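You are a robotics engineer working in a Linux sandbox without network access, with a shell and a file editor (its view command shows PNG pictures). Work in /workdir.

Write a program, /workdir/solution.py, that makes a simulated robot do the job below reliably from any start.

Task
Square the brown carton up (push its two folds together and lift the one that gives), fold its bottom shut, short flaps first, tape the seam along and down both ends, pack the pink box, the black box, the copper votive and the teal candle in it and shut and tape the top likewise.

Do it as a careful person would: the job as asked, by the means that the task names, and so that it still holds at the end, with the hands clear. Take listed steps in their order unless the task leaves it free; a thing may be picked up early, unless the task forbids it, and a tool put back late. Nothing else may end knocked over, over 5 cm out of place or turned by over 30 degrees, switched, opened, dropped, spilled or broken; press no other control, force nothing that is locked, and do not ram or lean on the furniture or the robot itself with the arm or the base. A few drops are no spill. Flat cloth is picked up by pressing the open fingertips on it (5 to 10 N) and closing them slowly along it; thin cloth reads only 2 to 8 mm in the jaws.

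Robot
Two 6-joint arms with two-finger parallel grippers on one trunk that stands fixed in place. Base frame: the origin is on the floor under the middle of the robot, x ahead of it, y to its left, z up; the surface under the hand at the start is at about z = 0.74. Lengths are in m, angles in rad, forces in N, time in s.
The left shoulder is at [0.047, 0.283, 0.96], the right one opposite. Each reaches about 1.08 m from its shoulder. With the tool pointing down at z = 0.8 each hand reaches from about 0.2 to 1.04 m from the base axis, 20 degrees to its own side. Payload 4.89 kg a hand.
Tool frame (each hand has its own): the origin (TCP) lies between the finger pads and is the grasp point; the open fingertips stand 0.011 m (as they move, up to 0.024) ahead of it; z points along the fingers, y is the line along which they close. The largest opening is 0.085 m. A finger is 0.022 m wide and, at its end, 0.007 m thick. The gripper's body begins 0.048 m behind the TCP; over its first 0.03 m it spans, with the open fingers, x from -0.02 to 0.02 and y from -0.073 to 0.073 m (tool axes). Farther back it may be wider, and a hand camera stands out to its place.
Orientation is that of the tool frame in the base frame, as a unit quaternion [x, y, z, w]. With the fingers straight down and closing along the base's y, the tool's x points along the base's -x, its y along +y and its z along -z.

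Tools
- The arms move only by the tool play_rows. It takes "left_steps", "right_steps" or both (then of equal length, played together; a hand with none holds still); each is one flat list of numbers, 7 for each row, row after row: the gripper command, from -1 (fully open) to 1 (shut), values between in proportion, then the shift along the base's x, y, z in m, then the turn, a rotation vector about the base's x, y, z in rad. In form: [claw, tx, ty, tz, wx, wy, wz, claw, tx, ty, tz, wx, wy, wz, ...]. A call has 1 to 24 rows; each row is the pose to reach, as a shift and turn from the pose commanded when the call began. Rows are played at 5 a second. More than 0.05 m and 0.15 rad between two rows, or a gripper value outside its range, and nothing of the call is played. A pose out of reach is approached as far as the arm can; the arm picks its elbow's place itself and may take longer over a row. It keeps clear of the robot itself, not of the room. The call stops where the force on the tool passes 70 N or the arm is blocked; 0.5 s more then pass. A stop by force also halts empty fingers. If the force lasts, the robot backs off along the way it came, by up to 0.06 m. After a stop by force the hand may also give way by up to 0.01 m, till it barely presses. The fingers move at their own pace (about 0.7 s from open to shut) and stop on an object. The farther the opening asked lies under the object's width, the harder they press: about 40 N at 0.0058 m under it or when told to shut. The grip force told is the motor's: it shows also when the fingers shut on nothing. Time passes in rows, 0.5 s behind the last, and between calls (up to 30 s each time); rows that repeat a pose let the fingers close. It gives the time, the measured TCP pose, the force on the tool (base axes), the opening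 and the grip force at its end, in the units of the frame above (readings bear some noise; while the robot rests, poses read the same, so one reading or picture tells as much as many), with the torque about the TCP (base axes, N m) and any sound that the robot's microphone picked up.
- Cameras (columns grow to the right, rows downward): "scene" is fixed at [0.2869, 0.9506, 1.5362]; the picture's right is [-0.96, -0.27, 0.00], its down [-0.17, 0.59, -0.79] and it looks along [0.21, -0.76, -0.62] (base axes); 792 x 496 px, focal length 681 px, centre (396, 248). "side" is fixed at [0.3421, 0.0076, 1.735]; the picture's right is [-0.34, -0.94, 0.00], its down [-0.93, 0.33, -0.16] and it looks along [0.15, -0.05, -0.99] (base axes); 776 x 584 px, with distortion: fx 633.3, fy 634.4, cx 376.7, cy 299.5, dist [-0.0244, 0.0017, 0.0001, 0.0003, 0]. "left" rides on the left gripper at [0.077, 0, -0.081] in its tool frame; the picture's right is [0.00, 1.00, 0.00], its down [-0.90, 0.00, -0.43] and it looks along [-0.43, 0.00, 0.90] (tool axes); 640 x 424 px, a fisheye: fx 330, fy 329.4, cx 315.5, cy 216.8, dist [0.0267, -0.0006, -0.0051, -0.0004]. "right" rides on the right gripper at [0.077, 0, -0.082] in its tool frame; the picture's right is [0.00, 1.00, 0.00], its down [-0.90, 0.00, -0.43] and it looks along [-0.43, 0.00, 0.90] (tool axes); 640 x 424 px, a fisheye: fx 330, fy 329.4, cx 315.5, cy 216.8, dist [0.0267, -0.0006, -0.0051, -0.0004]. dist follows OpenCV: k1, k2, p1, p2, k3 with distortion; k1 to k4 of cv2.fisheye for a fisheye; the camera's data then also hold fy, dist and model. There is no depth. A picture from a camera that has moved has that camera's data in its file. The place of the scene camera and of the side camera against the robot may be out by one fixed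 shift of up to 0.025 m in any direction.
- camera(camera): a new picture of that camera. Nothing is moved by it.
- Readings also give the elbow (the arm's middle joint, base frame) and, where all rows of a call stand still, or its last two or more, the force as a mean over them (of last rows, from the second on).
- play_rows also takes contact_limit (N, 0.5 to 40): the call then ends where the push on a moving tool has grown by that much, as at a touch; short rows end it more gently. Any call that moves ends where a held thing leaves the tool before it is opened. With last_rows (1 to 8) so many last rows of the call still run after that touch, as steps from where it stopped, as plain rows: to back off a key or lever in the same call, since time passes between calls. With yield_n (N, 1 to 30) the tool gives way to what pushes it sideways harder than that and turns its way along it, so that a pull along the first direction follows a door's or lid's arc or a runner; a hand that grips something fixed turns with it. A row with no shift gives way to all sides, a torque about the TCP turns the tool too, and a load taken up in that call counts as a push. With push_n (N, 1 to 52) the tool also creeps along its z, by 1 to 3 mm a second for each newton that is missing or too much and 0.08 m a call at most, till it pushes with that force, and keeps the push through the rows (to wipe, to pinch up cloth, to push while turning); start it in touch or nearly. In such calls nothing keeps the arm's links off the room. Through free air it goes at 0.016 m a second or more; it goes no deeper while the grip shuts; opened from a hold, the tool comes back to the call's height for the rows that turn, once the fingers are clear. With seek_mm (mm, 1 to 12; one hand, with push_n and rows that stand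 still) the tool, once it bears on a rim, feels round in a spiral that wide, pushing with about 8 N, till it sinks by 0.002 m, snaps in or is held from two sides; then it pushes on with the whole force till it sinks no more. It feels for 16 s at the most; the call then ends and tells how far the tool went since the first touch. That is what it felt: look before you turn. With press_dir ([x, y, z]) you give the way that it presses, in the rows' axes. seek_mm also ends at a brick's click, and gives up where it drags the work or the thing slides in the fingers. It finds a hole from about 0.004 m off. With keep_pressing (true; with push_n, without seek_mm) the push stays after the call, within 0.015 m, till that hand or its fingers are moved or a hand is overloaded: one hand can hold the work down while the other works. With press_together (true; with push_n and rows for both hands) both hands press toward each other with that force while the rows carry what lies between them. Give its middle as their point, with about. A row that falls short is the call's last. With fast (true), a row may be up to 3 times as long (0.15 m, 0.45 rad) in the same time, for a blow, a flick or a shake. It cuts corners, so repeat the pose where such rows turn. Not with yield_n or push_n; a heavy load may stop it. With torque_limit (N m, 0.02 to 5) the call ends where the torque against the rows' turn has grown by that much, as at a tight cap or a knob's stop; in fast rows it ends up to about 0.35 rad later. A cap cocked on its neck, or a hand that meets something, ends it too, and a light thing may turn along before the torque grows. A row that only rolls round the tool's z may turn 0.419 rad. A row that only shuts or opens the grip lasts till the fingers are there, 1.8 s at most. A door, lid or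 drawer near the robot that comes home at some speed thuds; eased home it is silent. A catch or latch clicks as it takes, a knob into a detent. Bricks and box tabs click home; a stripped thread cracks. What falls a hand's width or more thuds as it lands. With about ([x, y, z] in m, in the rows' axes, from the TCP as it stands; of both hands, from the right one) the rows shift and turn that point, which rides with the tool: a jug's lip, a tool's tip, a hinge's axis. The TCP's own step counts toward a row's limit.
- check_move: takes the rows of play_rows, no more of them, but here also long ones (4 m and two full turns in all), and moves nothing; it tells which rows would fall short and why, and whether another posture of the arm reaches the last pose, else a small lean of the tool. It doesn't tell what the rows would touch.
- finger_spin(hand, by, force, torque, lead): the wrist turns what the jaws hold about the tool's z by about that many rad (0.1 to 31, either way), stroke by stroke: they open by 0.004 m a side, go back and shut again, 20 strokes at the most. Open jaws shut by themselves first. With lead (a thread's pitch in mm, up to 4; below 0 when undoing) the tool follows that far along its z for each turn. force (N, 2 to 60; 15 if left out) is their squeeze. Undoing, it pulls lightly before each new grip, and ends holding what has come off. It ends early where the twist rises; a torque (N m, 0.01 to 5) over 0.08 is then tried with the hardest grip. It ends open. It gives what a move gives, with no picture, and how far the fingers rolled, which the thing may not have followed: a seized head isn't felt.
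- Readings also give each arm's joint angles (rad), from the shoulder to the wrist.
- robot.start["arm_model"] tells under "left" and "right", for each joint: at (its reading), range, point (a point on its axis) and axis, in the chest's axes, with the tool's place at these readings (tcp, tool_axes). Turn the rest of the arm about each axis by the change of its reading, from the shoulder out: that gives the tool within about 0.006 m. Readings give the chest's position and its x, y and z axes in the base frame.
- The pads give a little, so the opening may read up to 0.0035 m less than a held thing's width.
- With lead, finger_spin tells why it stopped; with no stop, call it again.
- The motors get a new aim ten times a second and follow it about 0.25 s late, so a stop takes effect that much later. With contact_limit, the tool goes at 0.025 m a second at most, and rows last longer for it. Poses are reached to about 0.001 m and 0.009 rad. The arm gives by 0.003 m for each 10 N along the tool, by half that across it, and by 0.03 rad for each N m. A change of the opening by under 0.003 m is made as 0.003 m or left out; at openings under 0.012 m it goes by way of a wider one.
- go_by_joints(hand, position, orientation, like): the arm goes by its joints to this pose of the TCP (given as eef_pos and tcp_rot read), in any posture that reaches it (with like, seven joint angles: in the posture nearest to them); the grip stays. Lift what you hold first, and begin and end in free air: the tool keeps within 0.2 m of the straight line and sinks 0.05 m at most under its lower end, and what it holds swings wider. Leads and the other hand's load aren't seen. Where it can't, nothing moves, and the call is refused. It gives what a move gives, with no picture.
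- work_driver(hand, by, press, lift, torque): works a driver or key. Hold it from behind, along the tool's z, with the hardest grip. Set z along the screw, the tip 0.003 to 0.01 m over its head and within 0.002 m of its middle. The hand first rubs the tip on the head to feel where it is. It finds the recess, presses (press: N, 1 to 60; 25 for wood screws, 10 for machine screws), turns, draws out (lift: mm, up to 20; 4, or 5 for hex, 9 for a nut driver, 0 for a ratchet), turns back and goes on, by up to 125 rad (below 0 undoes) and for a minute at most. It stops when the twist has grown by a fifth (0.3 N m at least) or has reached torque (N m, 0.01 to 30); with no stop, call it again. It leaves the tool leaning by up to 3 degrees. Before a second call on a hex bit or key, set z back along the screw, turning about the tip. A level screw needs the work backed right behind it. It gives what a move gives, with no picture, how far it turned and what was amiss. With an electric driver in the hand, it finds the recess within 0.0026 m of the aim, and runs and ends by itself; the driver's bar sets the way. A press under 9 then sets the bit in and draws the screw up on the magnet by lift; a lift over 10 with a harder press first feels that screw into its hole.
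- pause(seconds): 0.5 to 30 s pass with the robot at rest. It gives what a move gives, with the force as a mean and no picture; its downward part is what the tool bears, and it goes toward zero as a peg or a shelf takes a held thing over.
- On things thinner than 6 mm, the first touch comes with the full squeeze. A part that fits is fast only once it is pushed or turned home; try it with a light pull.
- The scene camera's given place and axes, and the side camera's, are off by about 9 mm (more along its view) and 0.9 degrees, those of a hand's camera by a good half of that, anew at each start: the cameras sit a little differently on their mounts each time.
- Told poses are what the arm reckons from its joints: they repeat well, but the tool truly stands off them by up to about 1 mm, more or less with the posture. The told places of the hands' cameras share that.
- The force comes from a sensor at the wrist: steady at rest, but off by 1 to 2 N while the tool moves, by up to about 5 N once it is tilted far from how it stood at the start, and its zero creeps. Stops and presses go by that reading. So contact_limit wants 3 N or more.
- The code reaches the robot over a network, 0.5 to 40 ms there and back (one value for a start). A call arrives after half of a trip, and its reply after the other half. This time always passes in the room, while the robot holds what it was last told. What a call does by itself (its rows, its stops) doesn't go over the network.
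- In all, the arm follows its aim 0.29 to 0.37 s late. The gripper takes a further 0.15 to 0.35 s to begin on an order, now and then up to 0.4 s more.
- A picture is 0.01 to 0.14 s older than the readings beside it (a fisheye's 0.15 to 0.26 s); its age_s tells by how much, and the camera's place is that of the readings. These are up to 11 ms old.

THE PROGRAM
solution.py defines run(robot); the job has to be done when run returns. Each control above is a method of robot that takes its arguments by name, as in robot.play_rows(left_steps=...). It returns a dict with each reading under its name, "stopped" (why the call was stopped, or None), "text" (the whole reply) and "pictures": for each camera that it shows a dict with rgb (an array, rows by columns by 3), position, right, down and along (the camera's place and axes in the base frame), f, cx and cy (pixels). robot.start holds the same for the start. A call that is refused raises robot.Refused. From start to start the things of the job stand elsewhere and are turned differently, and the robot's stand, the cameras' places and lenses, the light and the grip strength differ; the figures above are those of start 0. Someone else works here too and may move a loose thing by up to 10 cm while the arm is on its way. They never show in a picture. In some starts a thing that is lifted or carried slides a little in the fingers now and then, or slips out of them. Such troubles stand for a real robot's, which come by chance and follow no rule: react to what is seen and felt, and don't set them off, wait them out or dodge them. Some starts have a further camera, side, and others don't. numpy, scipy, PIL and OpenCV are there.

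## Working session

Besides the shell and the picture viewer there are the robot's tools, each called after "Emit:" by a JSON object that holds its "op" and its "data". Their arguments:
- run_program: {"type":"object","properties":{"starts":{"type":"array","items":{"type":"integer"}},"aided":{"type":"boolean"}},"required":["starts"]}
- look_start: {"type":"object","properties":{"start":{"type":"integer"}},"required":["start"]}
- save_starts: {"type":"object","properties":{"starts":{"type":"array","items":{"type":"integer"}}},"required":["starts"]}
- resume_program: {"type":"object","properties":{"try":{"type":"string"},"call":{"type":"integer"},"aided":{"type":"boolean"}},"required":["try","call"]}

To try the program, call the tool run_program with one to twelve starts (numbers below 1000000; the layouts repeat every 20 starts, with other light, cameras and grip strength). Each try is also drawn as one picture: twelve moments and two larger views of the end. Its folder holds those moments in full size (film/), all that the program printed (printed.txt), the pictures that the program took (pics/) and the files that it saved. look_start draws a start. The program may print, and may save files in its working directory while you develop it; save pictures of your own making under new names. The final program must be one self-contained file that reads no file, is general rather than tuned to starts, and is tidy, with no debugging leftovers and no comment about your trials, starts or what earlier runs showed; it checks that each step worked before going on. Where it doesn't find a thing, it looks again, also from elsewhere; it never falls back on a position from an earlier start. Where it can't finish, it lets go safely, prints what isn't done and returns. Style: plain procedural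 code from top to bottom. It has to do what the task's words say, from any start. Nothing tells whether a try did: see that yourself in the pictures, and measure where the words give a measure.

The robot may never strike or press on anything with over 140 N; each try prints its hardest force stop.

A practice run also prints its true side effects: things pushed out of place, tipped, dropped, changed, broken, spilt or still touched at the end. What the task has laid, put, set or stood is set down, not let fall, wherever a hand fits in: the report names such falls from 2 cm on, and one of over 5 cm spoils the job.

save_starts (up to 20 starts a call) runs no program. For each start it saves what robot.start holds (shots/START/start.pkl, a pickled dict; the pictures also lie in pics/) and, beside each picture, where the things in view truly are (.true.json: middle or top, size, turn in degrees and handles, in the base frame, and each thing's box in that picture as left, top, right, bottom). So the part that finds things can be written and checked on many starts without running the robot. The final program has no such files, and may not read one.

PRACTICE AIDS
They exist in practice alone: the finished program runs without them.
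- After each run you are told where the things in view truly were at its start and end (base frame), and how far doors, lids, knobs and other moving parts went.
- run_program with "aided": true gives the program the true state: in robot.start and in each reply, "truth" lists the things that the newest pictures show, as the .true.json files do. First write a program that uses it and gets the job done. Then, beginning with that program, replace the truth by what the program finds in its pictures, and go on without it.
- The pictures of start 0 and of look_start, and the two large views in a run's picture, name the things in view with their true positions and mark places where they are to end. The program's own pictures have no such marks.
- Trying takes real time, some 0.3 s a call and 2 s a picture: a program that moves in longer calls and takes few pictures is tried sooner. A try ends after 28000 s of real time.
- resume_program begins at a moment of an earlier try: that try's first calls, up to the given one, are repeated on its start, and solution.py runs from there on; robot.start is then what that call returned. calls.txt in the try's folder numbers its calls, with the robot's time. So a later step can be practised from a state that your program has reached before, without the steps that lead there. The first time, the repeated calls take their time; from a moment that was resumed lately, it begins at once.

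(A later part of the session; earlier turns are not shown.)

```bash
cd /workdir; tail -30 runs/024_start0/log.txt; wc -l src/*.py; cat mk; cat src/x_dev.py
```

```text
    return bound(*args, **kwds)
numpy._core._exceptions._UFuncOutputCastingError: Cannot cast ufunc 'multiply' output from dtype('float64') to dtype('bool') with casting rule 'same_kind'

During handling of the above exception, another exception occurred:

Traceback (most recent call last):
  File "solution.py", line 1678, in run
    step()
    ~~~~^^
  File "solution.py", line 1382, in square_up
    place = make_room()
  File "solution.py", line 1332, in make_room
    trace('station', W['station'], W['spread'], 'place', place, taken, near)
    ~~~~~^^^^^^^^^^^^^^^^^^^^^^^^^^^^^^^^^^^^^^^^^^^^^^^^^^^^^^^^^^^^^^^^^^^
  File "solution.py", line 1633, in trace
    print('%6.1f' % W['reply']['time'], *[f(x) for x in a], file=DEV['log'], flush=True)
                                          ~^^^
  File "solution.py", line 1632, in f
    return np.round(x, 3) if isinstance(x, (float, np.ndarray, np.floating)) else x
           ~~~~~~~~^^^^^^
numpy._core._exceptions._UFuncOutputCastingError: Cannot cast ufunc 'multiply' output from dtype('float64') to dtype('bool') with casting rule 'same_kind'

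  16.1   pic 8 scene TRUE [0.545, 0.16, 0.742] -90.0 0 bbf=0 btf=0 bw=178 fbf=0 ftf=0 lbf=0 ltf=0 lw=2
  186 src/p0_base.py
  193 src/p1_arm.py
  110 src/p2_see.py
  241 src/p3_fit.py
  152 src/p4_moves.py
  180 src/p5_find.py
  164 src/p6_plan.py
  389 src/p7_job.py
    4 src/p9_run.py
   65 src/x_dev.py
 1684 total
#!/usr/bin/env python3
"""mk LAST [RUNDIR FIRST] | mk final"""
import sys,pickle,glob,subprocess,base64,zlib,re
a=sys.argv[1:]
s=''.join(open(f).read() for f in sorted(glob.glob('/workdir/src/p[0-9]*.py')))
if a[0]=='final':
    s=re.sub(r'\n *trace\(.*','',s).rstrip()+'\n'
else:
    state,first=None,0
    if len(a)>1:
        d=glob.glob('/workdir/runs/%s*'%a[1])[0]; first=int(a[2]); Wd=pickle.load(open(d+'/state.pkl','rb'))[first]
        c=[l.split() for l in open(d+'/calls.txt')]; c=[x for x in c if float(x[1])<=Wd['reply']['time']+.051 and x[3]!='camera'][-1]
        print('resume',d.split('/')[-1],'call',c); state=base64.b64encode(zlib.compress(pickle.dumps(Wd)))
    s+='\nSTATE, FIRST, LAST = %r, %d, %d\n'%(state,first,int(a[0])+1)+open('/workdir/src/x_dev.py').read()
open('/workdir/solution.py','w').write(s); compile(s,'solution.py','exec'); subprocess.run('date')

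import pickle, copy, traceback, time as _time
DEV = dict(log=open('log.txt', 'w'), pics=[], states={}, truth={})
np.set_printoptions(suppress=True, precision=3, linewidth=200)


def trace(*a):
    def f(x):
        if np.shape(x) == (4, 4):
            return '(%.3f %.3f %.3f | %.1f)' % (*x[:3, 3], heading(x))
        return np.round(x, 3) if isinstance(x, (float, np.ndarray, np.floating)) else x
    print('%6.1f' % W['reply']['time'], *[f(x) for x in a], file=DEV['log'], flush=True)


def snapshot(name):
    DEV['states'][name] = copy.deepcopy({k: v for k, v in W.items() if k != 'robot'})
    pickle.dump(DEV['states'], open('state.pkl', 'wb'))


class Proxy:
    def __init__(self, robot):
        self.r, self.start, self.Refused = robot, robot.start, robot.Refused

    def __getattr__(self, name):
        def call(**k):
            r = getattr(self.r, name)(**k)
            if name == 'camera':
                p = r['pictures'][k['camera']]
                t = r.get('truth') or []
                t = {x['name']: x for x in (t['things'] if isinstance(t, dict) else t)}
                DEV['truth'].update(t)
                DEV['pics'].append(dict({a: b for a, b in p.items() if a != 'rgb'}, hand=k['camera'], at=dict(W['at']), truth=t, t=W['reply']['time'],
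                                        reply=W['reply'], askew=W['askew'], things=dict(W['things']), blocks=dict(W['blocks'])))
                pickle.dump(DEV['pics'], open('views.pkl', 'wb'))
                c = t.get('brown carton')
                if c:
                    trace('  pic', len(DEV['pics']) - 1, k['camera'], 'TRUE', c['centre'], c.get('yaw'), c.get('tilt'),
                          ' '.join('%s=%d' % (''.join(w[0] for w in n.split()[2:]), x['now']) for n, x in sorted(t.items()) if 'now' in x and 'carton' in n))
                else:
                    trace('  pic', len(DEV['pics']) - 1, k['camera'])
            else:
                extra = ' | '.join(l for l in r['text'].split('\n') if not l.startswith(('left_', 'right_', 'time', 'chest', 'left joints', 'right joints')))
                print('%6.1f' % r['time'], '   .', *['%s%s F%s o%.0f' % (h[0], np.round(vec(r[h + '_eef_pos']) * 1000).astype(int).tolist(), r[h + '_contact_force'], r[h + '_opening'] * 1000)
                                                 for h in HANDS], extra[:230], file=DEV['log'], flush=True)
            return r
        return call


def run(robot):
    start_up(Proxy(robot))
    if STATE:
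        W.update(pickle.loads(__import__('zlib').decompress(__import__('base64').b64decode(STATE))))
    for i, (what, step) in list(enumerate(STEPS))[FIRST:LAST]:
        snapshot(i)
        trace('=====', i, what)
        try:
            step()
        except Exception as why:
            print('FAILED', i, what, repr(why)[:200], 't=%.0f' % W['reply']['time'])
            trace(traceback.format_exc())
            break
    else:
        snapshot(i + 1)
        print('done', i, 't=%.0f' % W['reply']['time'])
    W['robot'].camera(camera='scene')
```

```bash
cd /workdir; cat src/p0_base.py src/p1_arm.py src/p2_see.py
```

```text
"""Set up a flat carton, tape its bottom, pack four goods in it and tape its top, with two arms."""
import itertools

import cv2
import numpy as np
from scipy.ndimage import uniform_filter
from scipy.optimize import least_squares
from scipy.spatial import ConvexHull
from scipy.spatial.transform import Rotation

X, Y, Z = np.eye(3)
HANDS = ('left', 'right')
SIDE = {'left': 1, 'right': -1}
WIDE = 0.085
TABLE = 0.74

# What the program knows: the last readings, what it has commanded, and where things are.
W = {}


class Stuck(Exception):
    """A step did not work and cannot be made good."""


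# ---------------------------------------------------------------- poses

inv = np.linalg.inv
norm = np.linalg.norm


def vec(*values):
    return np.array(values[0] if len(values) == 1 else values, float)


def unit(v):
    return vec(v) / np.maximum(norm(v, axis=-1, keepdims=True), 1e-12)


def sin(degrees):
    return np.sin(np.radians(degrees))


def cos(degrees):
    return np.cos(np.radians(degrees))


def pose(place, axes=np.eye(3)):
    T = np.eye(4)
    T[:3, :3], T[:3, 3] = axes, place
    return T


def shift(*way):
    return pose(vec(*way))


def up(height):
    return shift(0, 0, height)


def turn(axis, degrees, point=(0, 0, 0)):
    R = Rotation.from_rotvec(unit(axis) * np.radians(degrees)).as_matrix()
    return pose(vec(point) - R @ vec(point), R)


def flat_pose(x, y, yaw):
    """A frame on the table top."""
    return shift(x, y, TABLE) @ turn(Z, yaw)


def heading(T):
    return np.degrees(np.arctan2(T[1, 0], T[0, 0]))


def wrap(degrees, period=360):
    return (degrees + period / 2) % period - period / 2


def apply(T, points):
    return vec(points) @ T[:3, :3].T + T[:3, 3]


def tool(place, z, x):
    z = unit(z)
    x = unit(x - z * (x @ z))
    return pose(place, np.c_[x, np.cross(z, x), z])


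def tip_ahead(opening):
    """How far the fingertips stand ahead of the TCP."""
    return np.sqrt(0.057 ** 2 - (opening / 2 - 0.005) ** 2) - 0.0325


def tip(place, z, x, opening=0.0):
    """The tool pose that has the middle between the fingertips at this place."""
    return tool(vec(place) - unit(z) * tip_ahead(opening), z, x)


def lean(degrees, toward):
    """The way the fingers point when the hand leans over from the vertical."""
    return -Z * cos(degrees) - unit(toward) * sin(degrees)


def between(T0, T1):
    return T1[:3, 3] - T0[:3, 3], Rotation.from_matrix(T1[:3, :3] @ T0[:3, :3].T).as_rotvec()


def blend(T0, T1, share):
    way, spin = between(T0, T1)
    return pose(T0[:3, 3] + share * way, Rotation.from_rotvec(share * spin).as_matrix() @ T0[:3, :3])


# ---------------------------------------------------------------- talking to the robot

def note(reply, settle=()):
    """Keep the readings; for the hands in settle, further moves count from where they truly are."""
    if 'left_eef_pos' in reply:
        W['reply'] = {key: value for key, value in reply.items() if key != 'pictures'}
        for hand in HANDS:
            W['at'][hand] = pose(reply[hand + '_eef_pos'], Rotation.from_quat(reply[hand + '_tcp_rot']).as_matrix())
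            if hand in settle:
                W['aim'][hand] = W['at'][hand]


def force(hand):
    return vec(W['reply'][hand + '_contact_force'])


def opening(hand):
    return W['reply'][hand + '_opening']


def joints(hand):
    return np.delete(W['reply'][hand + '_joint angles'], 2)


def play(rows, **options):
    """Play one pose a row for each hand given. Returns why the robot stopped, or None."""
    total = len(next(iter(rows.values())))
    done = 0
    while done < total:
        count = int(np.ceil((total - done) / np.ceil((total - done) / 24)))
        steps = {}
        for hand, poses in rows.items():
            claw = float(np.clip(1 - 2 * W['grip'][hand] / WIDE, -1, 1))
            steps[hand + '_steps'] = [float(value) for T in poses[done:done + count]
                                      for value in (claw, *np.concatenate(between(W['aim'][hand], T)))]
        reply = W['robot'].play_rows(**steps, **options)
        done += count
        W['aim'].update({hand: poses[done - 1] for hand, poses in rows.items()})
        stop = reply['stopped'] or ('out of reach' if 'hand out of reach' in reply['text'] else None)
        note(reply, rows if stop or 'push_n' in options else ())
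        W['heard'] += [line for line in reply['text'].split('\n') if line.startswith('heard')]
        if stop and 'held thing left' in stop and not any(hand in stop.split(':')[0] for hand in W['load']):
            row = done - count + int(stop.split()[3]) - 1
            return move(**{hand: poses[row:] for hand, poses in rows.items()}, step=0.049, **options)
        if stop:
            return stop
    return None


def move(left=None, right=None, step=0.04, hold=0, **options):
    """Go straight from pose to pose, both hands in step. Returns why the robot stopped, or None."""
    paths = {hand: [path] if np.ndim(path) == 2 else list(path)
             for hand, path in zip(HANDS, (left, right)) if path is not None}
    length = max(map(len, paths.values()))
    paths = {hand: [W['aim'][hand]] + path + path[-1:] * (length - len(path)) for hand, path in paths.items()}
    rows = {hand: [] for hand in paths}
    for i in range(length):
        legs = [between(path[i], path[i + 1]) for path in paths.values()]
        count = int(max(max(norm(way) / step, norm(spin) / 0.145) for way, spin in legs) - 1e-6) + 1
        for hand, path in paths.items():
            rows[hand] += [blend(path[i], path[i + 1], (k + 1) / count) for k in range(count)]
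    return play({hand: poses + poses[-1:] * hold for hand, poses in rows.items()}, **options)


def must(stop, doing):
    if stop:
        raise Stuck('%s: %s' % (doing, stop))


def grip(hold=3, **openings):
    W['grip'].update(openings)
    return move(**{hand: W['aim'][hand] for hand in openings}, hold=hold)


# ---------------------------------------------------------------- the arms and the room they need

UPPER_ARM, FOREARM, WRIST_OFFSET, WRIST_LINK, HAND_LENGTH = 0.425, 0.392, 0.134, 0.1, 0.242


def skeleton(hand, q):
    """The tool poses, and balls round the arm's links, for joint angles q[..., 6]."""
    side, base = SIDE[hand], W['base'][hand]
    pan, shoulder, elbow, wrist, swivel, roll = np.moveaxis(q, -1, 0)[..., None]
    out = np.cos(pan) * X - side * np.sin(pan) * Y
    inward = -np.sin(pan) * X - side * np.cos(pan) * Y
    upper, fore, back = (np.sin(a) * out + np.cos(a) * Z for a in (shoulder, shoulder + elbow, shoulder + elbow - wrist))
    link = side * np.cross(back, inward)
    z = np.cos(swivel) * inward - np.sin(swivel) * back
    x = side * np.sin(roll) * np.cross(z, link) - np.cos(roll) * link
    p_elbow = base + UPPER_ARM * upper
    p_wrist = p_elbow + FOREARM * fore
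    p_link = p_wrist + WRIST_OFFSET * inward
    p_hand = p_link + WRIST_LINK * link
    T = np.zeros(q.shape[:-1] + (4, 4))
    T[..., :3, :], T[..., 3, 3] = np.stack([x, np.cross(z, x), z, p_hand + HAND_LENGTH * z], -1), 1
    balls = [base + 0.138 * inward + k * UPPER_ARM * upper for k in np.linspace(0, 1, 7)]
    balls += [p_elbow + 0.07 * inward, p_elbow + 0.01 * inward]
    balls += [p_elbow + 0.007 * inward + k * FOREARM * fore for k in np.linspace(1 / 7, 1, 7)]
    balls += [p_wrist - 0.02 * inward, p_wrist + 0.06 * inward, p_link - 0.02 * link, p_link + 0.04 * link]
    balls += [p_hand + k * z for k in (-0.02, 0.03, 0.08)]
    return T, np.stack(balls, -2)


ARM_RADII = vec([0.068] + [0.056] * 5 + [0.068, 0.062, 0.06] + [0.044] * 7 + [0.046] * 4 + [0.046, 0.043, 0.043])


def solve_joints(hand, T):
    """Joint angles for tool poses T[..., 4, 4], with the elbow up; nan where the arm is too short."""
    side = SIDE[hand]
    x, z = T[..., :3, 0], T[..., :3, 2]
    d = T[..., :3, 3] - HAND_LENGTH * z - W['base'][hand]
    with np.errstate(invalid='ignore'):
        radius = np.sqrt(d[..., 0] ** 2 + d[..., 1] ** 2 - WRIST_OFFSET ** 2)
        pan = -side * np.arctan2(d[..., 1], d[..., 0]) - np.arctan2(WRIST_OFFSET, radius)
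        out = np.cos(pan)[..., None] * X - side * np.sin(pan)[..., None] * Y
        inward = -np.sin(pan)[..., None] * X - side * np.cos(pan)[..., None] * Y
        swivel = np.arccos(np.sum(z * inward, -1))
        pitch = np.arctan2(-np.sum(z * out, -1), -z[..., 2])
        link = np.cos(pitch)[..., None] * out - np.sin(pitch)[..., None] * Z
        a, b = radius - WRIST_LINK * np.cos(pitch), d[..., 2] + WRIST_LINK * np.sin(pitch)
        elbow = np.arccos((a * a + b * b - UPPER_ARM ** 2 - FOREARM ** 2) / (2 * UPPER_ARM * FOREARM))
    shoulder = np.arctan2(a, b) - np.arctan2(FOREARM * np.sin(elbow), UPPER_ARM + FOREARM * np.cos(elbow))
    roll = np.arctan2(side * np.sum(x * np.cross(z, link), -1), -np.sum(x * link, -1))
    return np.stack([pan, shoulder, elbow, shoulder + elbow - pitch, swivel, roll], -1)


def hand_balls(gap):
    """Balls (x, y, z, radius) round the gripper and its camera, in the tool frame."""
    end, half = tip_ahead(gap), gap / 2
    finger = [(x, half + 0.0035, end - 0.004, 0.005) for x in (-0.007, 0.007)]
    finger += [(x, half + 0.007, end - 0.018, 0.009) for x in (-0.004, 0.004)]
    joint, knuckle = vec(0, half + 0.019, end - 0.059, 0.014), vec(0, 0.049 + min(gap / 7, 0.008), -0.07 - 0.28 * gap, 0.014)
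    finger += [(0, half + 0.007, end - 0.036, 0.013), (0, half / 2 + 0.012, -0.055, 0.02), joint, (joint + knuckle) / 2, knuckle]
    body = [(0, 0, -0.085, 0.034), (0, 0, -0.12, 0.04), (-0.032, 0, -0.105, 0.027), (0.075, 0, -0.097, 0.027), (0.045, 0, -0.108, 0.024)]
    return vec(body + finger + [(x, -y, z, r) for x, y, z, r in finger])


def block(T, size):
    """An obstacle, as the six planes of a box that stands on the origin of frame T."""
    normals = np.r_[T[:3, :3].T, -T[:3, :3].T]
    reach = vec(size[0] / 2, size[1] / 2, size[2], size[0] / 2, size[1] / 2, 0)
    return np.c_[normals, -normals @ T[:3, 3] - reach]


def ball_gap(balls, obstacles):
    """How far balls[..., n, 4] stay from the nearest obstacle."""
    gap = np.full(balls.shape[:-2], np.inf)
    for planes in obstacles:
        outside = (balls[..., :3] @ planes[:, :3].T + planes[:, 3]).max(-1)
        gap = np.minimum(gap, (outside - balls[..., 3]).min(-1))
    return gap


def pair_gap(a, b):
    squares = (np.sum(a[..., :3] ** 2, -1)[..., :, None] + np.sum(b[..., :3] ** 2, -1)[..., None, :]
               - 2 * a[..., :3] @ np.swapaxes(b[..., :3], -1, -2))
    return (np.sqrt(np.abs(squares)) - a[..., :, None, 3] - b[..., None, :, 3]).min((-1, -2))


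def carried(T, balls):
    """Balls that ride with the poses T[..., 4, 4]."""
    centres = balls[:, :3] @ np.swapaxes(T[..., :3, :3], -1, -2) + T[..., None, :3, 3]
    return np.concatenate([centres, np.broadcast_to(balls[:, 3:], centres.shape[:-1] + (1,))], -1)


def arm_balls(hand, q, gap, load=None):
    T, centres = skeleton(hand, q)
    arm = np.concatenate([centres, np.broadcast_to(ARM_RADII[:, None], centres.shape[:-1] + (1,))], -1)
    return np.concatenate([arm, carried(T, hand_balls(gap) if load is None else np.r_[hand_balls(gap), load])], -2)


def arm_room(hand, q, balls, obstacles):
    """The least room that an arm has to obstacles, to itself and (as a length) to its joints' limits."""
    low, high = W['limits'][hand]
    slack = np.minimum(q - low, high - q).min(-1) * 0.3
    own = np.minimum(pair_gap(balls[..., :5, :], balls[..., 18:, :]), pair_gap(balls[..., 9:17, :], balls[..., 23:, :])) + 0.015
    table = (balls[..., 2] - balls[..., 3]).min(-1) - TABLE + 0.025
    return np.nan_to_num(np.min([slack, own, table, ball_gap(balls, obstacles)], 0), nan=-1)


def room(q, obstacles, gaps, loads=None, only=None):
    """The least room that the arms (or only one of them) have at joint angles q[hand][..., 6]."""
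    balls = {hand: arm_balls(hand, q[hand], gaps[hand], (loads or {}).get(hand)) for hand in q}
    least = [arm_room(hand, q[hand], balls[hand], obstacles) for hand in q if only in (None, hand)]
    if len(q) == 2:
        least.append(np.nan_to_num(pair_gap(balls['left'][..., 6:, :], balls['right'][..., 6:, :]), nan=-1))
    return np.min(np.broadcast_arrays(*least), 0)


def obstacles(*but):
    return [planes for name, planes in W['blocks'].items() if name not in but]


def joint_route(start, goal, blocks, gaps, moving):
    """Corner points (12 angles each) of a short way between two postures that keeps clear of everything."""
    only = None if moving.all() else HANDS[int(moving[6])]

    def judge(corners):
        share = np.linspace(0, 1, 15)[:, None]
        q = (corners[:, :-1, None] * (1 - share) + corners[:, 1:, None] * share).reshape(len(corners), -1, 12)
        free = room({'left': q[..., :6], 'right': q[..., 6:]}, blocks, gaps, W['load'], only)
        near = np.minimum(free[:, :1] + 0.05 * np.abs(q - start).max(-1), free[:, -1:] + 0.05 * np.abs(q - goal).max(-1))
        lack = np.maximum(np.minimum(0.04, near - 0.003) - free, 0).max(1)
        return np.abs(np.diff(corners, axis=1)).max(-1).sum(-1) + 150 * lack, lack

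    best = np.linspace(start, goal, 4)
    cost, lack = (value[0] for value in judge(best[None]))
    dice = np.random.default_rng(0)
    spread = moving * np.tile([0.3, 0.25, 0.25, 0.35, 0.35, 0.4], 2)
    for attempt in range(16):
        if lack < (0.002 if attempt < 4 else 0.012):
            break
        corners = np.repeat(best[None], 60, 0)
        if attempt % 4 == 0:
            share = np.repeat(np.sort(dice.choice([0, 0.3, 0.7, 1], (60, 2, 2)), 1), 6, 2)
            corners[:, 1:3] = start + share * (goal - start)
            corners[:, 1:3, [1, 7]] -= moving[[1, 7]] * dice.uniform(0, 0.4, (60, 1, 2))
        corners[:, 1:3] += dice.normal(size=(60, 2, 12)) * spread * dice.uniform(0, 1, (60, 1, 1)) ** 2
        costs, lacks = judge(corners)
        if costs.min() < cost:
            best, cost, lack = corners[costs.argmin()], costs.min(), lacks[costs.argmin()]
    if lack > 0.028:
        raise Stuck('no free way for the arms')
    return best


def travel(left=None, right=None, but=(), **openings):
    """Take the hands through free air to these poses, round whatever stands in the way."""
    goals = {hand: T for hand, T in zip(HANDS, (left, right)) if T is not None}
    gaps = {hand: max(opening(hand), openings.get(hand + '_gap', 0)) for hand in HANDS}
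    W['grip'].update({key[:-4]: value for key, value in openings.items()})
    for _ in range(3):
        start = np.concatenate([solve_joints(hand, W['aim'][hand]) for hand in HANDS])
        goal = np.concatenate([solve_joints(hand, goals.get(hand, W['aim'][hand])) for hand in HANDS])
        if np.isnan(goal + start).any():
            raise Stuck('a pose is out of reach')
        corners = joint_route(start, goal, obstacles(*but), gaps, np.repeat([hand in goals for hand in HANDS], 6))
        fine = np.concatenate([np.linspace(a, b, 80) for a, b in zip(corners, corners[1:])])
        poses = {hand: skeleton(hand, fine[:, 6 * i:6 * i + 6])[0] for i, hand in enumerate(HANDS) if hand in goals}
        effort = [np.abs(np.diff(fine, axis=0)).max(1) / 0.16]
        for T in poses.values():
            effort.append(norm(np.diff(T[:, :3, 3], axis=0), axis=1) / 0.042)
            effort.append(norm(np.diff(T[:, :3, :3], axis=0), axis=(1, 2)) / np.sqrt(2) / 0.125)
        spent = np.r_[0, np.cumsum(np.max(effort, 0))]
        picks = np.searchsorted(spent, np.linspace(0, spent[-1], int(spent[-1]) + 2)[1:-1])
        stop = move(**{hand: [*T[picks], goals[hand]] for hand, T in poses.items()}, step=0.049, hold=2)
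        if not stop:
            note(W['reply'], goals)
            return
    must(stop, 'on the way')


def start_up(robot):
    W.update(robot=robot, at={}, aim={}, grip={}, load={}, heard=[], base={}, limits={}, mount={}, askew={}, things={})
    note(robot.start, HANDS)
    for hand in HANDS:
        model = robot.start['arm_model'][hand]
        W['grip'][hand] = opening(hand)
        W['base'][hand] = vec(robot.start['chest position']) + model['point'][0]
        W['mount'][hand] = inv(W['at'][hand]) @ camera_pose(robot.start['pictures'][hand])
        W['askew'][hand] = np.eye(4)
        W['limits'][hand] = np.delete(model['range'], 2, 0).T
        W['limits'][hand][:, 4] = np.radians([15, 165])
        W['limits'][hand][0, 2] = np.radians(15)
    W['blocks'] = {'bench': block(up(0.7), (0.35, 1.3, 0.1)), 'mast': block(shift(-0.06, 0, 0.7), (0.06, 0.06, 1.2))}


# ---------------------------------------------------------------- the hand cameras

def camera_pose(picture):
    axes = np.c_[picture['right'], picture['down'], picture['along']]
    return pose(picture['position'], Rotation.from_matrix(axes).as_matrix())


def viewpoint(hand, eye, target, toward):
    """The tool pose from which the hand's camera looks at target, with its picture's foot toward that side."""
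    along = unit(vec(target) - eye)
    down = unit(toward - along * (toward @ along))
    return pose(eye, np.c_[np.cross(down, along), down, along]) @ inv(W['mount'][hand])


def fisheye(view, angle):
    return angle * np.polyval([*view['dist'][::-1], 1], angle * angle)


def project(view, points):
    local = apply(inv(view['told'] @ W['askew'][view['hand']]), points)
    radius = np.hypot(local[..., 0], local[..., 1]) + 1e-9
    scale = fisheye(view, np.minimum(np.arctan2(radius, local[..., 2]), 1.5)) / radius
    return local[..., :2] * scale[..., None] * view['focal'] + view['centre']


def rays(view, pixels):
    """The directions of these pixels in the camera's own frame."""
    offset = (pixels - view['centre']) / view['focal']
    radius = norm(offset, axis=-1, keepdims=True) + 1e-9
    angle = np.interp(radius, fisheye(view, np.linspace(0, 1.5, 400)), np.linspace(0, 1.5, 400))
    return np.concatenate([offset / radius * np.sin(angle), np.cos(angle)], -1)


def sample(image, pixels):
    """The image's values at these pixels; nan outside it."""
    rows = pixels.reshape(-1, pixels.shape[-2], 2).astype(np.float32)
    values = [cv2.remap(image, rows[i:i + 30000], None, cv2.INTER_LINEAR, borderValue=[np.nan] * 4)
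              for i in range(0, len(rows), 30000)]
    return np.concatenate(values).reshape(pixels.shape[:-1] + image.shape[2:])


def make_view(hand, picture):
    """A picture with its colours balanced on the grey table, and nan where the robot is in the way."""
    view = {'hand': hand, 'told': camera_pose(picture), 'dist': picture['dist'], 'raw': picture['rgb'],
            'focal': vec(picture['f'], picture['fy']), 'centre': vec(picture['cx'], picture['cy'])}
    hidden = (cv2.blur(picture['rgb'].max(2), (5, 5)) < 3).astype(np.uint8)
    for other in HANDS:
        for ball in arm_balls(other, solve_joints(other, W['at'][other]), opening(other)):
            local = apply(inv(view['told']), ball[:3])
            if local[2] > max(ball[3], 0.2 * norm(local)):
                size = 1.15 * np.arcsin(ball[3] / norm(local)) * picture['f'] + 14
                cv2.circle(hidden, project(view, ball[:3]).astype(int), int(size), 1, -1)
    colours = cv2.GaussianBlur(picture['rgb'].astype(np.float32), (0, 0), 0.6) + 1
    colours[hidden > 0] = np.nan
    seen = colours[::3, ::3].reshape(-1, 3)
    seen = seen[(seen[:, 1] > 70) & (seen.max(1) < 235)]
    tints = np.log(seen / seen[:, 1:2])
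    tint = np.zeros(3)
    for width in (0.2, 0.12, 0.08, 0.05):
        near = norm(tints - tint, axis=1) < width
        tint = np.median(tints[near], 0) if near.sum() > 200 else tint
    level = np.median(seen[near, 1]) if near.sum() > 200 else 140
    view['colours'] = (colours / np.exp(tint) / level).astype(np.float32)
    return view


def look(hand):
    reply = W['robot'].camera(camera=hand)
    note(reply)
    return make_view(hand, reply['pictures'][hand])


def calibrate(views):
    """Find how each camera truly sits on its hand, from spots that several pictures show."""
    sift = cv2.SIFT_create(1500, contrastThreshold=0.02, enable_precise_upscale=True)
    spots = []
    for view in views:
        points, codes = sift.detectAndCompute(cv2.cvtColor(view['raw'], cv2.COLOR_RGB2GRAY),
                                              np.isfinite(view['colours'][..., 0]).astype(np.uint8))
        spots.append((rays(view, vec([point.pt for point in points])), codes))
    pairs = []
    for i, j in itertools.combinations(range(len(views)), 2):
        found = [(a.queryIdx, a.trainIdx) for a, b in cv2.BFMatcher().knnMatch(spots[i][1], spots[j][1], k=2)
                 if a.distance < 0.75 * b.distance]
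        if found:
            first, second = np.transpose(found)
            pairs.append((i, j, spots[i][0][first], spots[j][0][second]))

    def askew(values):
        return {hand: pose(v[:3], Rotation.from_rotvec(v[3:]).as_matrix()) for hand, v in zip(HANDS, values.reshape(2, 6))}

    def misses(values):
        mounts = askew(values)
        frames = [view['told'] @ mounts[view['hand']] for view in views]
        out = []
        for i, j, a, b in pairs:
            a, b, line = a @ frames[i][:3, :3].T, b @ frames[j][:3, :3].T, unit(frames[j][:3, 3] - frames[i][:3, 3])
            across = np.cross(a, line)
            out.append(np.sum(across * b, 1) / np.hypot(norm(across, axis=1), norm(np.cross(b, line), axis=1)))
        return np.concatenate(out) * 330

    values = np.zeros(12)
    for scale in (4, 1.5, 0.5):
        good = np.abs(misses(values)) < 4 * scale
        values = least_squares(lambda v: np.r_[misses(v)[good], v * np.tile(np.repeat([60, 30], 3), 2)], values,
                               loss='cauchy', f_scale=scale, x_scale=0.01).x
    W['askew'] = askew(values)
    return good.sum()
```

```bash
cd /workdir; sed -i 's/return np.round(x, 3) if isinstance(x, (float, np.ndarray, np.floating)) else x/return np.round(x * 1.0, 3) if isinstance(x, (float, np.ndarray, np.floating)) else x/' src/x_dev.py; cat src/p4_moves.py src/p5_find.py
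```

```text
# ---------------------------------------------------------------- the hands' paths, in the carton's own frame
# x runs along the seam, y to the left and z up from the table. A path is a list of (left, right) tool poses.

ROLLER = vec(0.1415, -0.0505, 0)
GUN_LEAN = 27
GUN_BALLS = vec([(0.1415, -0.0505, z, 0.016) for z in (-0.015, 0.015)] + [(0.1, -0.03, 0, 0.03), (0.038, 0.009, 0, 0.06)]
                + [(x, -0.018, 0, 0.017) for x in (-0.145, -0.12, -0.095)])
GUN_BALLS[:, 2] += 0.029
SPOTS = {'pink box': (0.036, 0.029, 0.028, 4), 'black box': (-0.036, -0.031, 0.025, 4),
         'copper votive': (0.038, -0.048, 0.026, 10), 'teal candle': (-0.038, 0.046, 0.024, 10)}


def touching(point, normal, z, x, gap=0.0):
    """The pose in which the shut fingertips, or with a gap the one on the normal's side, touch a face at this point."""
    axes = tool(point, z, x)[:3, :3]
    thick = 0.0035 if gap else 0.007
    return tip(point + normal * (0.011 * abs(normal @ axes[:, 0]) + thick * abs(normal @ axes[:, 1])), z, x, gap)


def on_flap(out, hinge, bend, radius, face=1):
    """A point on the outer (or inner) face of the flap on that side, and the face's normal."""
    half, height = (LONG, hinge - 0.0035) if out[0] else (SHORT, hinge)
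    normal = face * (out * cos(bend) + Z * sin(bend))
    return out * (half - radius * sin(bend)) + Z * (height + radius * cos(bend)) + 0.0018 * normal, normal


def slide_pair(height):
    """Both hands, shut, over the flat carton's walls."""
    return [tip((0, side * 0.1, height), lean(10, side * Y), -X) for side in (1, -1)]


def at_fold(side, y, z, tilt):
    return tool((0, y, z), lean(tilt, side * Y), Y) @ shift(side * 0.011, 0, -tip_ahead(0.05))


def squaring_pair(angle, squeeze):
    """Both hands at the flat carton's folds when its short walls stand at this angle, pushed together by so much."""
    left = vec(0.185 - 0.16 * (1 - cos(min(angle, 90))), 0.0033)
    foot = left - (0.21, 0)
    right = foot + 0.16 * vec(-cos(angle), sin(angle))
    inward = squeeze * unit(left - right)
    sink = np.interp(angle, (30, 45), (0, 0.015))
    right += sink * (vec(sin(6), -1) if angle < 84 else vec(cos(angle), -sin(angle)))
    return [at_fold(1, left[0] - inward[0], left[1], np.interp(angle, (45, 100), (6, 30))), at_fold(-1, *(right + inward), 6)]


def pinch_pair(slant, back=0.0):
    """Both hands on the short bottom flaps of the sleeve, or so far short of them."""
    return [tool((side * LONG, 0, 0.2435), (0, cos(slant), -sin(slant)), Z) @ up(-back) for side in (1, -1)]


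def carry_frames(start, end, middle, height):
    """Frames that lift the carton, turn it about its middle with that at this height, and set it down."""
    first, last = start @ shift(middle), end @ shift(middle)
    high = [up(TABLE + height - T[2, 3]) @ T for T in (first, last)]
    return [T @ shift(-vec(middle)) for T in [first] + [blend(*high, k) for k in np.linspace(0, 1, 9)] + [last]]


def upend_frames(lying, standing):
    return carry_frames(lying @ LYING, standing, (0, 0, 0.1315), 0.185)


def short_flaps_path(hinge, splay):
    """The left hand folds the far flap; the open right hand folds the near one and comes down on both."""
    path = []
    for far, near, radius in ((0, 0, 0.061), (12, 12, 0.061), (25, 25, 0.061), (40, 36, 0.061), (58, 44, 0.056),
                              (76, 52, 0.049), (90, 64, 0.042), (90, 78, 0.042), (90, 92, 0.042)):
        path.append([shift(0, 0.03, 0) @ touching(*on_flap(X, hinge, far, radius), lean(42, X), Y),
                     shift(0.046, -0.017, 0) @ touching(*on_flap(-X, hinge, near, 0.061), lean(7, -Y), Y, WIDE)])
    outside = [shift(side * (0.012 + FLAP * sin(splay)), 0, 0) @ T for side, T in zip((1, -1), path[0])]
    return [[up(0.05) @ T for T in outside], outside] + path


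def left_flap_path(hinge, splay):
    path = [shift(-0.045, 0, 0) @ touching(*on_flap(Y, hinge, bend, radius), lean(45, Y), Y)
            for bend, radius in ((0, 0.065), (15, 0.065), (30, 0.065), (45, 0.063), (60, 0.058), (75, 0.052), (90, 0.046))]
    outside = shift(0, 0.012 + FLAP * sin(splay), -0.005) @ path[0]
    return [shift(0, 0.01, 0.045) @ outside, outside] + path


def right_flap_path(hinge, splay):
    """The half-open right hand folds the right flap and comes down on both long flaps."""
    path = [shift(0.06, 0.0335, 0) @ touching(*on_flap(-Y, hinge, bend, 0.0485), lean(20, X), -X, 0.06) for bend in range(0, 91, 15)]
    outside = shift(0, -0.012 - FLAP * sin(splay), 0) @ path[0]
    return [up(0.06) @ outside, outside] + path


def side_hold(hinge):
    return tip((-0.02, -0.062, hinge), lean(42, (-0.35, -1, 0)), vec(-1, 0.35, 0))


def gun_grip(slant):
    """The left hand on the gun's handle, in the frame of the gun as it lies."""
    return tool((-0.052, -0.018, 0.029), lean(slant, -X), -X)


def taping_pose(hinge, x, z, pitch):
    """The left hand when the gun's roller is at x and so far over the hinges, with the gun pitched head forward."""
    axes = np.c_[(sin(pitch), 0, -cos(pitch)), (-cos(pitch), 0, -sin(pitch)), Y]
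    return pose(vec(x, 0, hinge + z) - axes @ (ROLLER + 0.029 * Z), axes) @ gun_grip(GUN_LEAN)


def gun_load(slant):
    return carried(inv(gun_grip(slant)), GUN_BALLS)


def squeeze_pair(frame, point, gap, spread):
    """Both hands' fingertips at this distance from the long walls, either side of a point of the carton."""
    middle = apply(frame, point)
    return [tip(middle + side * (SHORT + 0.0018 + gap) * Y, (0.707 * cos(spread), -side * sin(spread), -0.707 * cos(spread)),
                side * Y * (1 if spread < 40 else -1), 0.06) @ shift(0.011 if spread < 40 else -0.011, 0, 0) for side in (1, -1)]


# The taped carton's frame as it stands bottom up, lies on its end and stands upright, and where it is squeezed.
TUMBLES = [np.eye(4), shift(-0.093, 0, 0.1088) @ turn(Y, 90), shift(0, 0, 0.186) @ turn(Y, 180)]
SQUEEZED = [(0, 0, 0.13), (0, 0, 0.12)]


def tumble_path(k, start, end, spread, gap):
    """Both hands' poses through the k-th quarter turn, from carton frame start to end, and the carton's frames."""
    frames = carry_frames(start @ TUMBLES[k], end @ TUMBLES[k + 1], (0, 0, 0.093), 0.165)
    grips = [inv(TUMBLES[k]) @ T for T in squeeze_pair(TUMBLES[k], SQUEEZED[k], gap, spread)]
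    return [[frame @ T for T in grips] for frame in frames], frames


def splay_path(out):
    """Both hands, shut, bend two opposite top flaps outward."""
    aside = np.cross(Z, out) * (0.02 if out[0] else -0.03)
    path = [[shift(side * aside) @ touching(*on_flap(side * out, UPRIGHT, bend, 0.066, -1), lean(12, side * out), side * out)
             for side in (1, -1)] for bend in (0, -12, -24, -36, -48)]
    inside = [shift(-side * 0.012 * out) @ T for side, T in zip((1, -1), path[0])]
    return [[up(0.045) @ T for T in inside], inside] + path


def good_grip(name):
    """The right hand on a good, in the good's frame; it leans toward its camera, which is on the good's +x side."""
    _, _, width, height = GOODS[name]
    return tip((0, 0, height - SPOTS[name][2]), lean(SPOTS[name][3], X), X, width)


def packed_pose(name):
    x, y = SPOTS[name][:2]
    return shift(x, y, 0.0075) @ turn(Z, -90 * np.sign(y))


def box_balls(x, y, z0, z1):
    """Small balls over the faces of a box."""
    cells = vec(list(itertools.product(range(5), range(4), range(5))))
    cells = cells[((cells == 0) | (cells == (4, 3, 4))).any(1)]
    return np.c_[cells / (4, 3, 4) * (2 * x, 2 * y, z1 - z0) + (-x, -y, z0), np.full(len(cells), 0.004)]


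# ---------------------------------------------------------------- finding the things

# For each hand's camera: where it is, the spot of the table that it looks at, and the side of its picture's foot.
SURVEY = [(((0.38, 0.35, 1.3), (0.62, 0.35), 0), ((0.32, -0.18, 1.3), (0.55, -0.15), 0)),
          (((0.55, 0.24, 1.26), (0.6, -0.1), -75), ((0.5, -0.25, 1.36), (0.6, -0.42), -70)),
          (((0.55, 0.42, 1.28), (0.65, 0.55), 70), ((0.55, -0.14, 1.26), (0.6, 0.18), 75)),
          (((0.56, 0.25, 1.23), (0.56, 0.2), 0), ((0.54, -0.14, 1.23), (0.54, -0.12), 0))]

# name: tone, shape, the faces to search by, step, yaws, inset, and the least score and share of outline that will do
SOUGHT = {
    'flat': ('card', flat_shape, [rectangle(-0.131, 0.131, -0.183, 0.183, 0.008)], 0.02, range(-88, 89, 8), 0.015, 0.45, 0.6),
    'table': ('grey', table_shape, table_shape(), 0.02, range(-60, 31, 5), 0.02, 0.15, 0.25),
    'leaflet': ('paper', leaflet_shape, leaflet_shape(), 0.02, range(-66, 37, 6), 0.012, 0.1, 0.3),
    'gun': ('red', gun_shape, gun_shape()[:2], 0.012, range(-120, 121, 10), 0.009, 0.35, 0.55),
}


def values_of(T):
    return vec(T[0, 3], T[1, 3], heading(T))


def table_places(step, near=None):
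    """Places to search: all over the table, or round a pose."""
    places = grid(0.6, 0.1, 0.6, 0.7, step) if near is None else grid(*near[:2, 3], 0.13, 0.13, step)
    if 'table' not in W['things']:
        return places
    local = apply(inv(W['things']['table']), places)
    return places[(local[:, :2] > 0).all(1) & (local[:, :2] < (0.62, 1.1)).all(1)]


def find(name, views, near=None):
    """The pose of a thing in these views, sought everywhere or round near; None if it is not to be seen."""
    if name in GOODS:
        return find_good(name, views, near)
    kind, shape, faces, step, yaws, inset, least_score, least_share = SOUGHT[name]
    places = table_places(step, near)
    if name == 'table':
        places = grid(0.32, -0.25, 0.28, 0.26, step)
        views = cover(views, [apply(W['things']['flat'], rectangle(-0.15, 0.15, -0.2, 0.2, 0.005))])
    guess, score = search(faces, kind, views, places, yaws, inset)
    values, share = fit(shape, kind, views, guess)
    trace(name, values, score, share)
    return flat_pose(*values) if score > least_score and share > least_share else None


def find_good(name, views, near):
    kind, length, _, _ = GOODS[name]
    faces = good_shape(name)
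    places = table_places(0.01, near)
    if 'leaflet' in W['things']:
        views = cover(views, [apply(W['things']['leaflet'], face) for face in leaflet_shape()])
    spots = np.c_[places + 0.005 * Z, np.full(len(places), 0.01)][:, None]
    places = places[ball_gap(spots, [W['blocks'][other] for other in ('carton', 'gun', 'leaflet') if other in W['blocks']]) > 0]
    best, merit = None, 0
    for _ in range(3):
        guess, score = search(faces[:1], kind, views, places, range(0, 180, 15) if length else [0], 0.009)
        yaws = guess[2] + np.arange(-24, 25, 6) if length else [0]
        start, _ = search(faces[:1], 'any', views, grid(*guess[:2], 0.024, 0.024, 0.004), yaws, 0.003)
        values, share = fit(lambda: faces, 'any', views, start, reaches=(3, 3))
        trace(name, values, score, share)
        if share > 0.65 and score > 0.12 and share + score > merit:
            best, merit = flat_pose(values[0], values[1], values[2] if length else 0), share + score
        if merit > 1.2 or score < 0.12:
            break
        places = places[norm(places[:, :2] - guess[:2], axis=1) > 0.03]
    return best


# state: the carton's own frame in its frame on the table, its upper hinges' height, its upper flaps' bend and how sure that is
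STATES = {'lying': (LYING, BOTTOM_UP, 0, 3), 'sleeve': (np.eye(4), BOTTOM_UP, 0, 8), 'bottom shut': (np.eye(4), BOTTOM_UP, 90, 0.5),
          'on end': (TUMBLES[1], BOTTOM_UP, 90, 0.5), 'open': (np.eye(4), UPRIGHT, 0, 8), 'splayed': (np.eye(4), UPRIGHT, -22, 8),
          'top shut': (np.eye(4), UPRIGHT, 90, 0.5)}


def carton_faces(state, shear, *bends):
    return [apply(STATES[state][0], face) for face in carton_shape(STATES[state][1], shear, *bends)]


def find_carton(state, views):
    """The share of the carton's outline that is seen if it is in this state, and its x, y, yaw, shear and bends."""
    near = W['things']['carton']
    usual, trust = [0] + [STATES[state][2]] * 4, [5] + [STATES[state][3]] * 4
    guess, score = search(carton_faces(state, *usual), 'card', views, grid(*near[:2, 3], 0.144, 0.144, 0.012),
                          heading(near) + np.arange(-48, 49, 6), 0.01, near)
    values, share = fit(lambda *own: carton_faces(state, *own), 'card', views, (*guess, *usual), trust, (14, 10, 6, 3, 3))
    trace(state, values, score, share)
    return share, values


def place_carton(state, T, *own):
    own = own or [0] + [STATES[state][2]] * 4
    W['things']['carton'], W['shear'], W['bends'] = T, own[0], vec(own[1:])
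    W['blocks']['carton'] = hull(T, np.concatenate(carton_faces(state, *own)))


def vantage(hand, target, distance, swing=0, other=None):
    """A pose with room from which the hand's camera looks down at the target, from its own side if it can.

    The other hand is at the poses other meanwhile, if they are given."""
    wanted = SIDE[hand] * (125 + swing)
    options = sorted(itertools.product(range(0, 360, 15), (50, 60, 70, 80), (1, 1.2)),
                     key=lambda o: abs(wrap(o[0] - wanted)) + 1.5 * abs(o[1] - 58) + 100 * o[2])
    poses = vec([viewpoint(hand, target + scale * distance * vec(cos(around) * cos(high), sin(around) * cos(high), sin(high)),
                           target, -vec(cos(around), sin(around), 0)) for around, high, scale in options])
    q = {hand: solve_joints(hand, poses)[:, None]}
    if other is not None:
        second = HANDS[hand == 'left']
        q[second] = solve_joints(second, np.reshape(other, (1, -1, 4, 4)))
    free = room(q, obstacles(), dict.fromkeys(HANDS, WIDE), W['load'], only=hand).min(1)
    if free.max() < 0:
        raise Stuck('no place to look from')
    return poses[np.argmax(free >= min(0.04, free.max()))]


def inspect(target, distance, swing, hands=HANDS):
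    """Pictures of a spot from these hands."""
    poses = {hand: W['aim'][hand] for hand in HANDS if hand not in hands}
    for hand in hands:
        poses[hand] = vantage(hand, target, distance, swing, poses.get(HANDS[hand == 'left']))
    travel(**{hand: poses[hand] for hand in hands})
    return [look(hand) for hand in hands]


def see_carton(*states):
    """Look at the carton, from elsewhere if need be; note where it is and return which of these states it is in."""
    for distance, swing in ((0.42, 0), (0.5, 35), (0.55, -30)):
        views = inspect(apply(W['things']['carton'], 0.1 * Z), distance, swing)
        share, values, state = max(((*find_carton(state, views), state) for state in states), key=lambda found: found[0])
        if share > 0.5:
            place_carton(state, flat_pose(*values[:3]), *values[3:])
            return state
    return None


def seek(name, hands=HANDS):
    """Look for a thing that is not where it was: round that place, then from farther off and everywhere."""
    last = W['things'][name]
    for distance, swing, near in ((0.36, 0, last), (0.45, 40, None), (0.55, -30, None)):
        found = find(name, inspect(last[:3, 3], distance, swing, hands), near)
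        if found is not None:
            place_thing(name, found)
            return True
    return False


def still_there(name, hands):
    """Take a last look from where the hands hover; if the thing has been moved, find it again."""
    last = W['things'][name]
    found = find(name, [look(hand) for hand in hands], last)
    if found is None:
        if not seek(name, hands):
            raise Stuck('the %s is not to be found' % name)
        return False
    place_thing(name, found)
    return norm(found[:3, 3] - last[:3, 3]) < 0.015 and abs(wrap(heading(found) - heading(last), 180)) < 10


def survey():
    must(move(*[up(max(0, 1.13 - W['aim'][hand][2, 3])) @ W['aim'][hand] for hand in HANDS]), 'raising the hands')
    W['blocks']['unknown'] = block(shift(0.9, 0, 0), (1.3, 2, 1.05))
    views = []
    for aside in (0, 0.06, -0.05):
        for pair in SURVEY:
            travel(*[viewpoint(hand, vec(eye) + aside * X, (*spot, TABLE), vec(cos(foot), sin(foot), 0))
                     for hand, (eye, spot, foot) in zip(HANDS, pair)])
            views += [look(hand) for hand in HANDS]
        calibrate(views)
        W['things'] = {}
        for name in (*SOUGHT, *GOODS):
            found = find(name, views)
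            if found is None:
                break
            place_thing(name, found)
        else:
            del W['blocks']['unknown']
            W['gun home'] = W['things']['gun']
            return
    raise Stuck('not found: ' + name)
```

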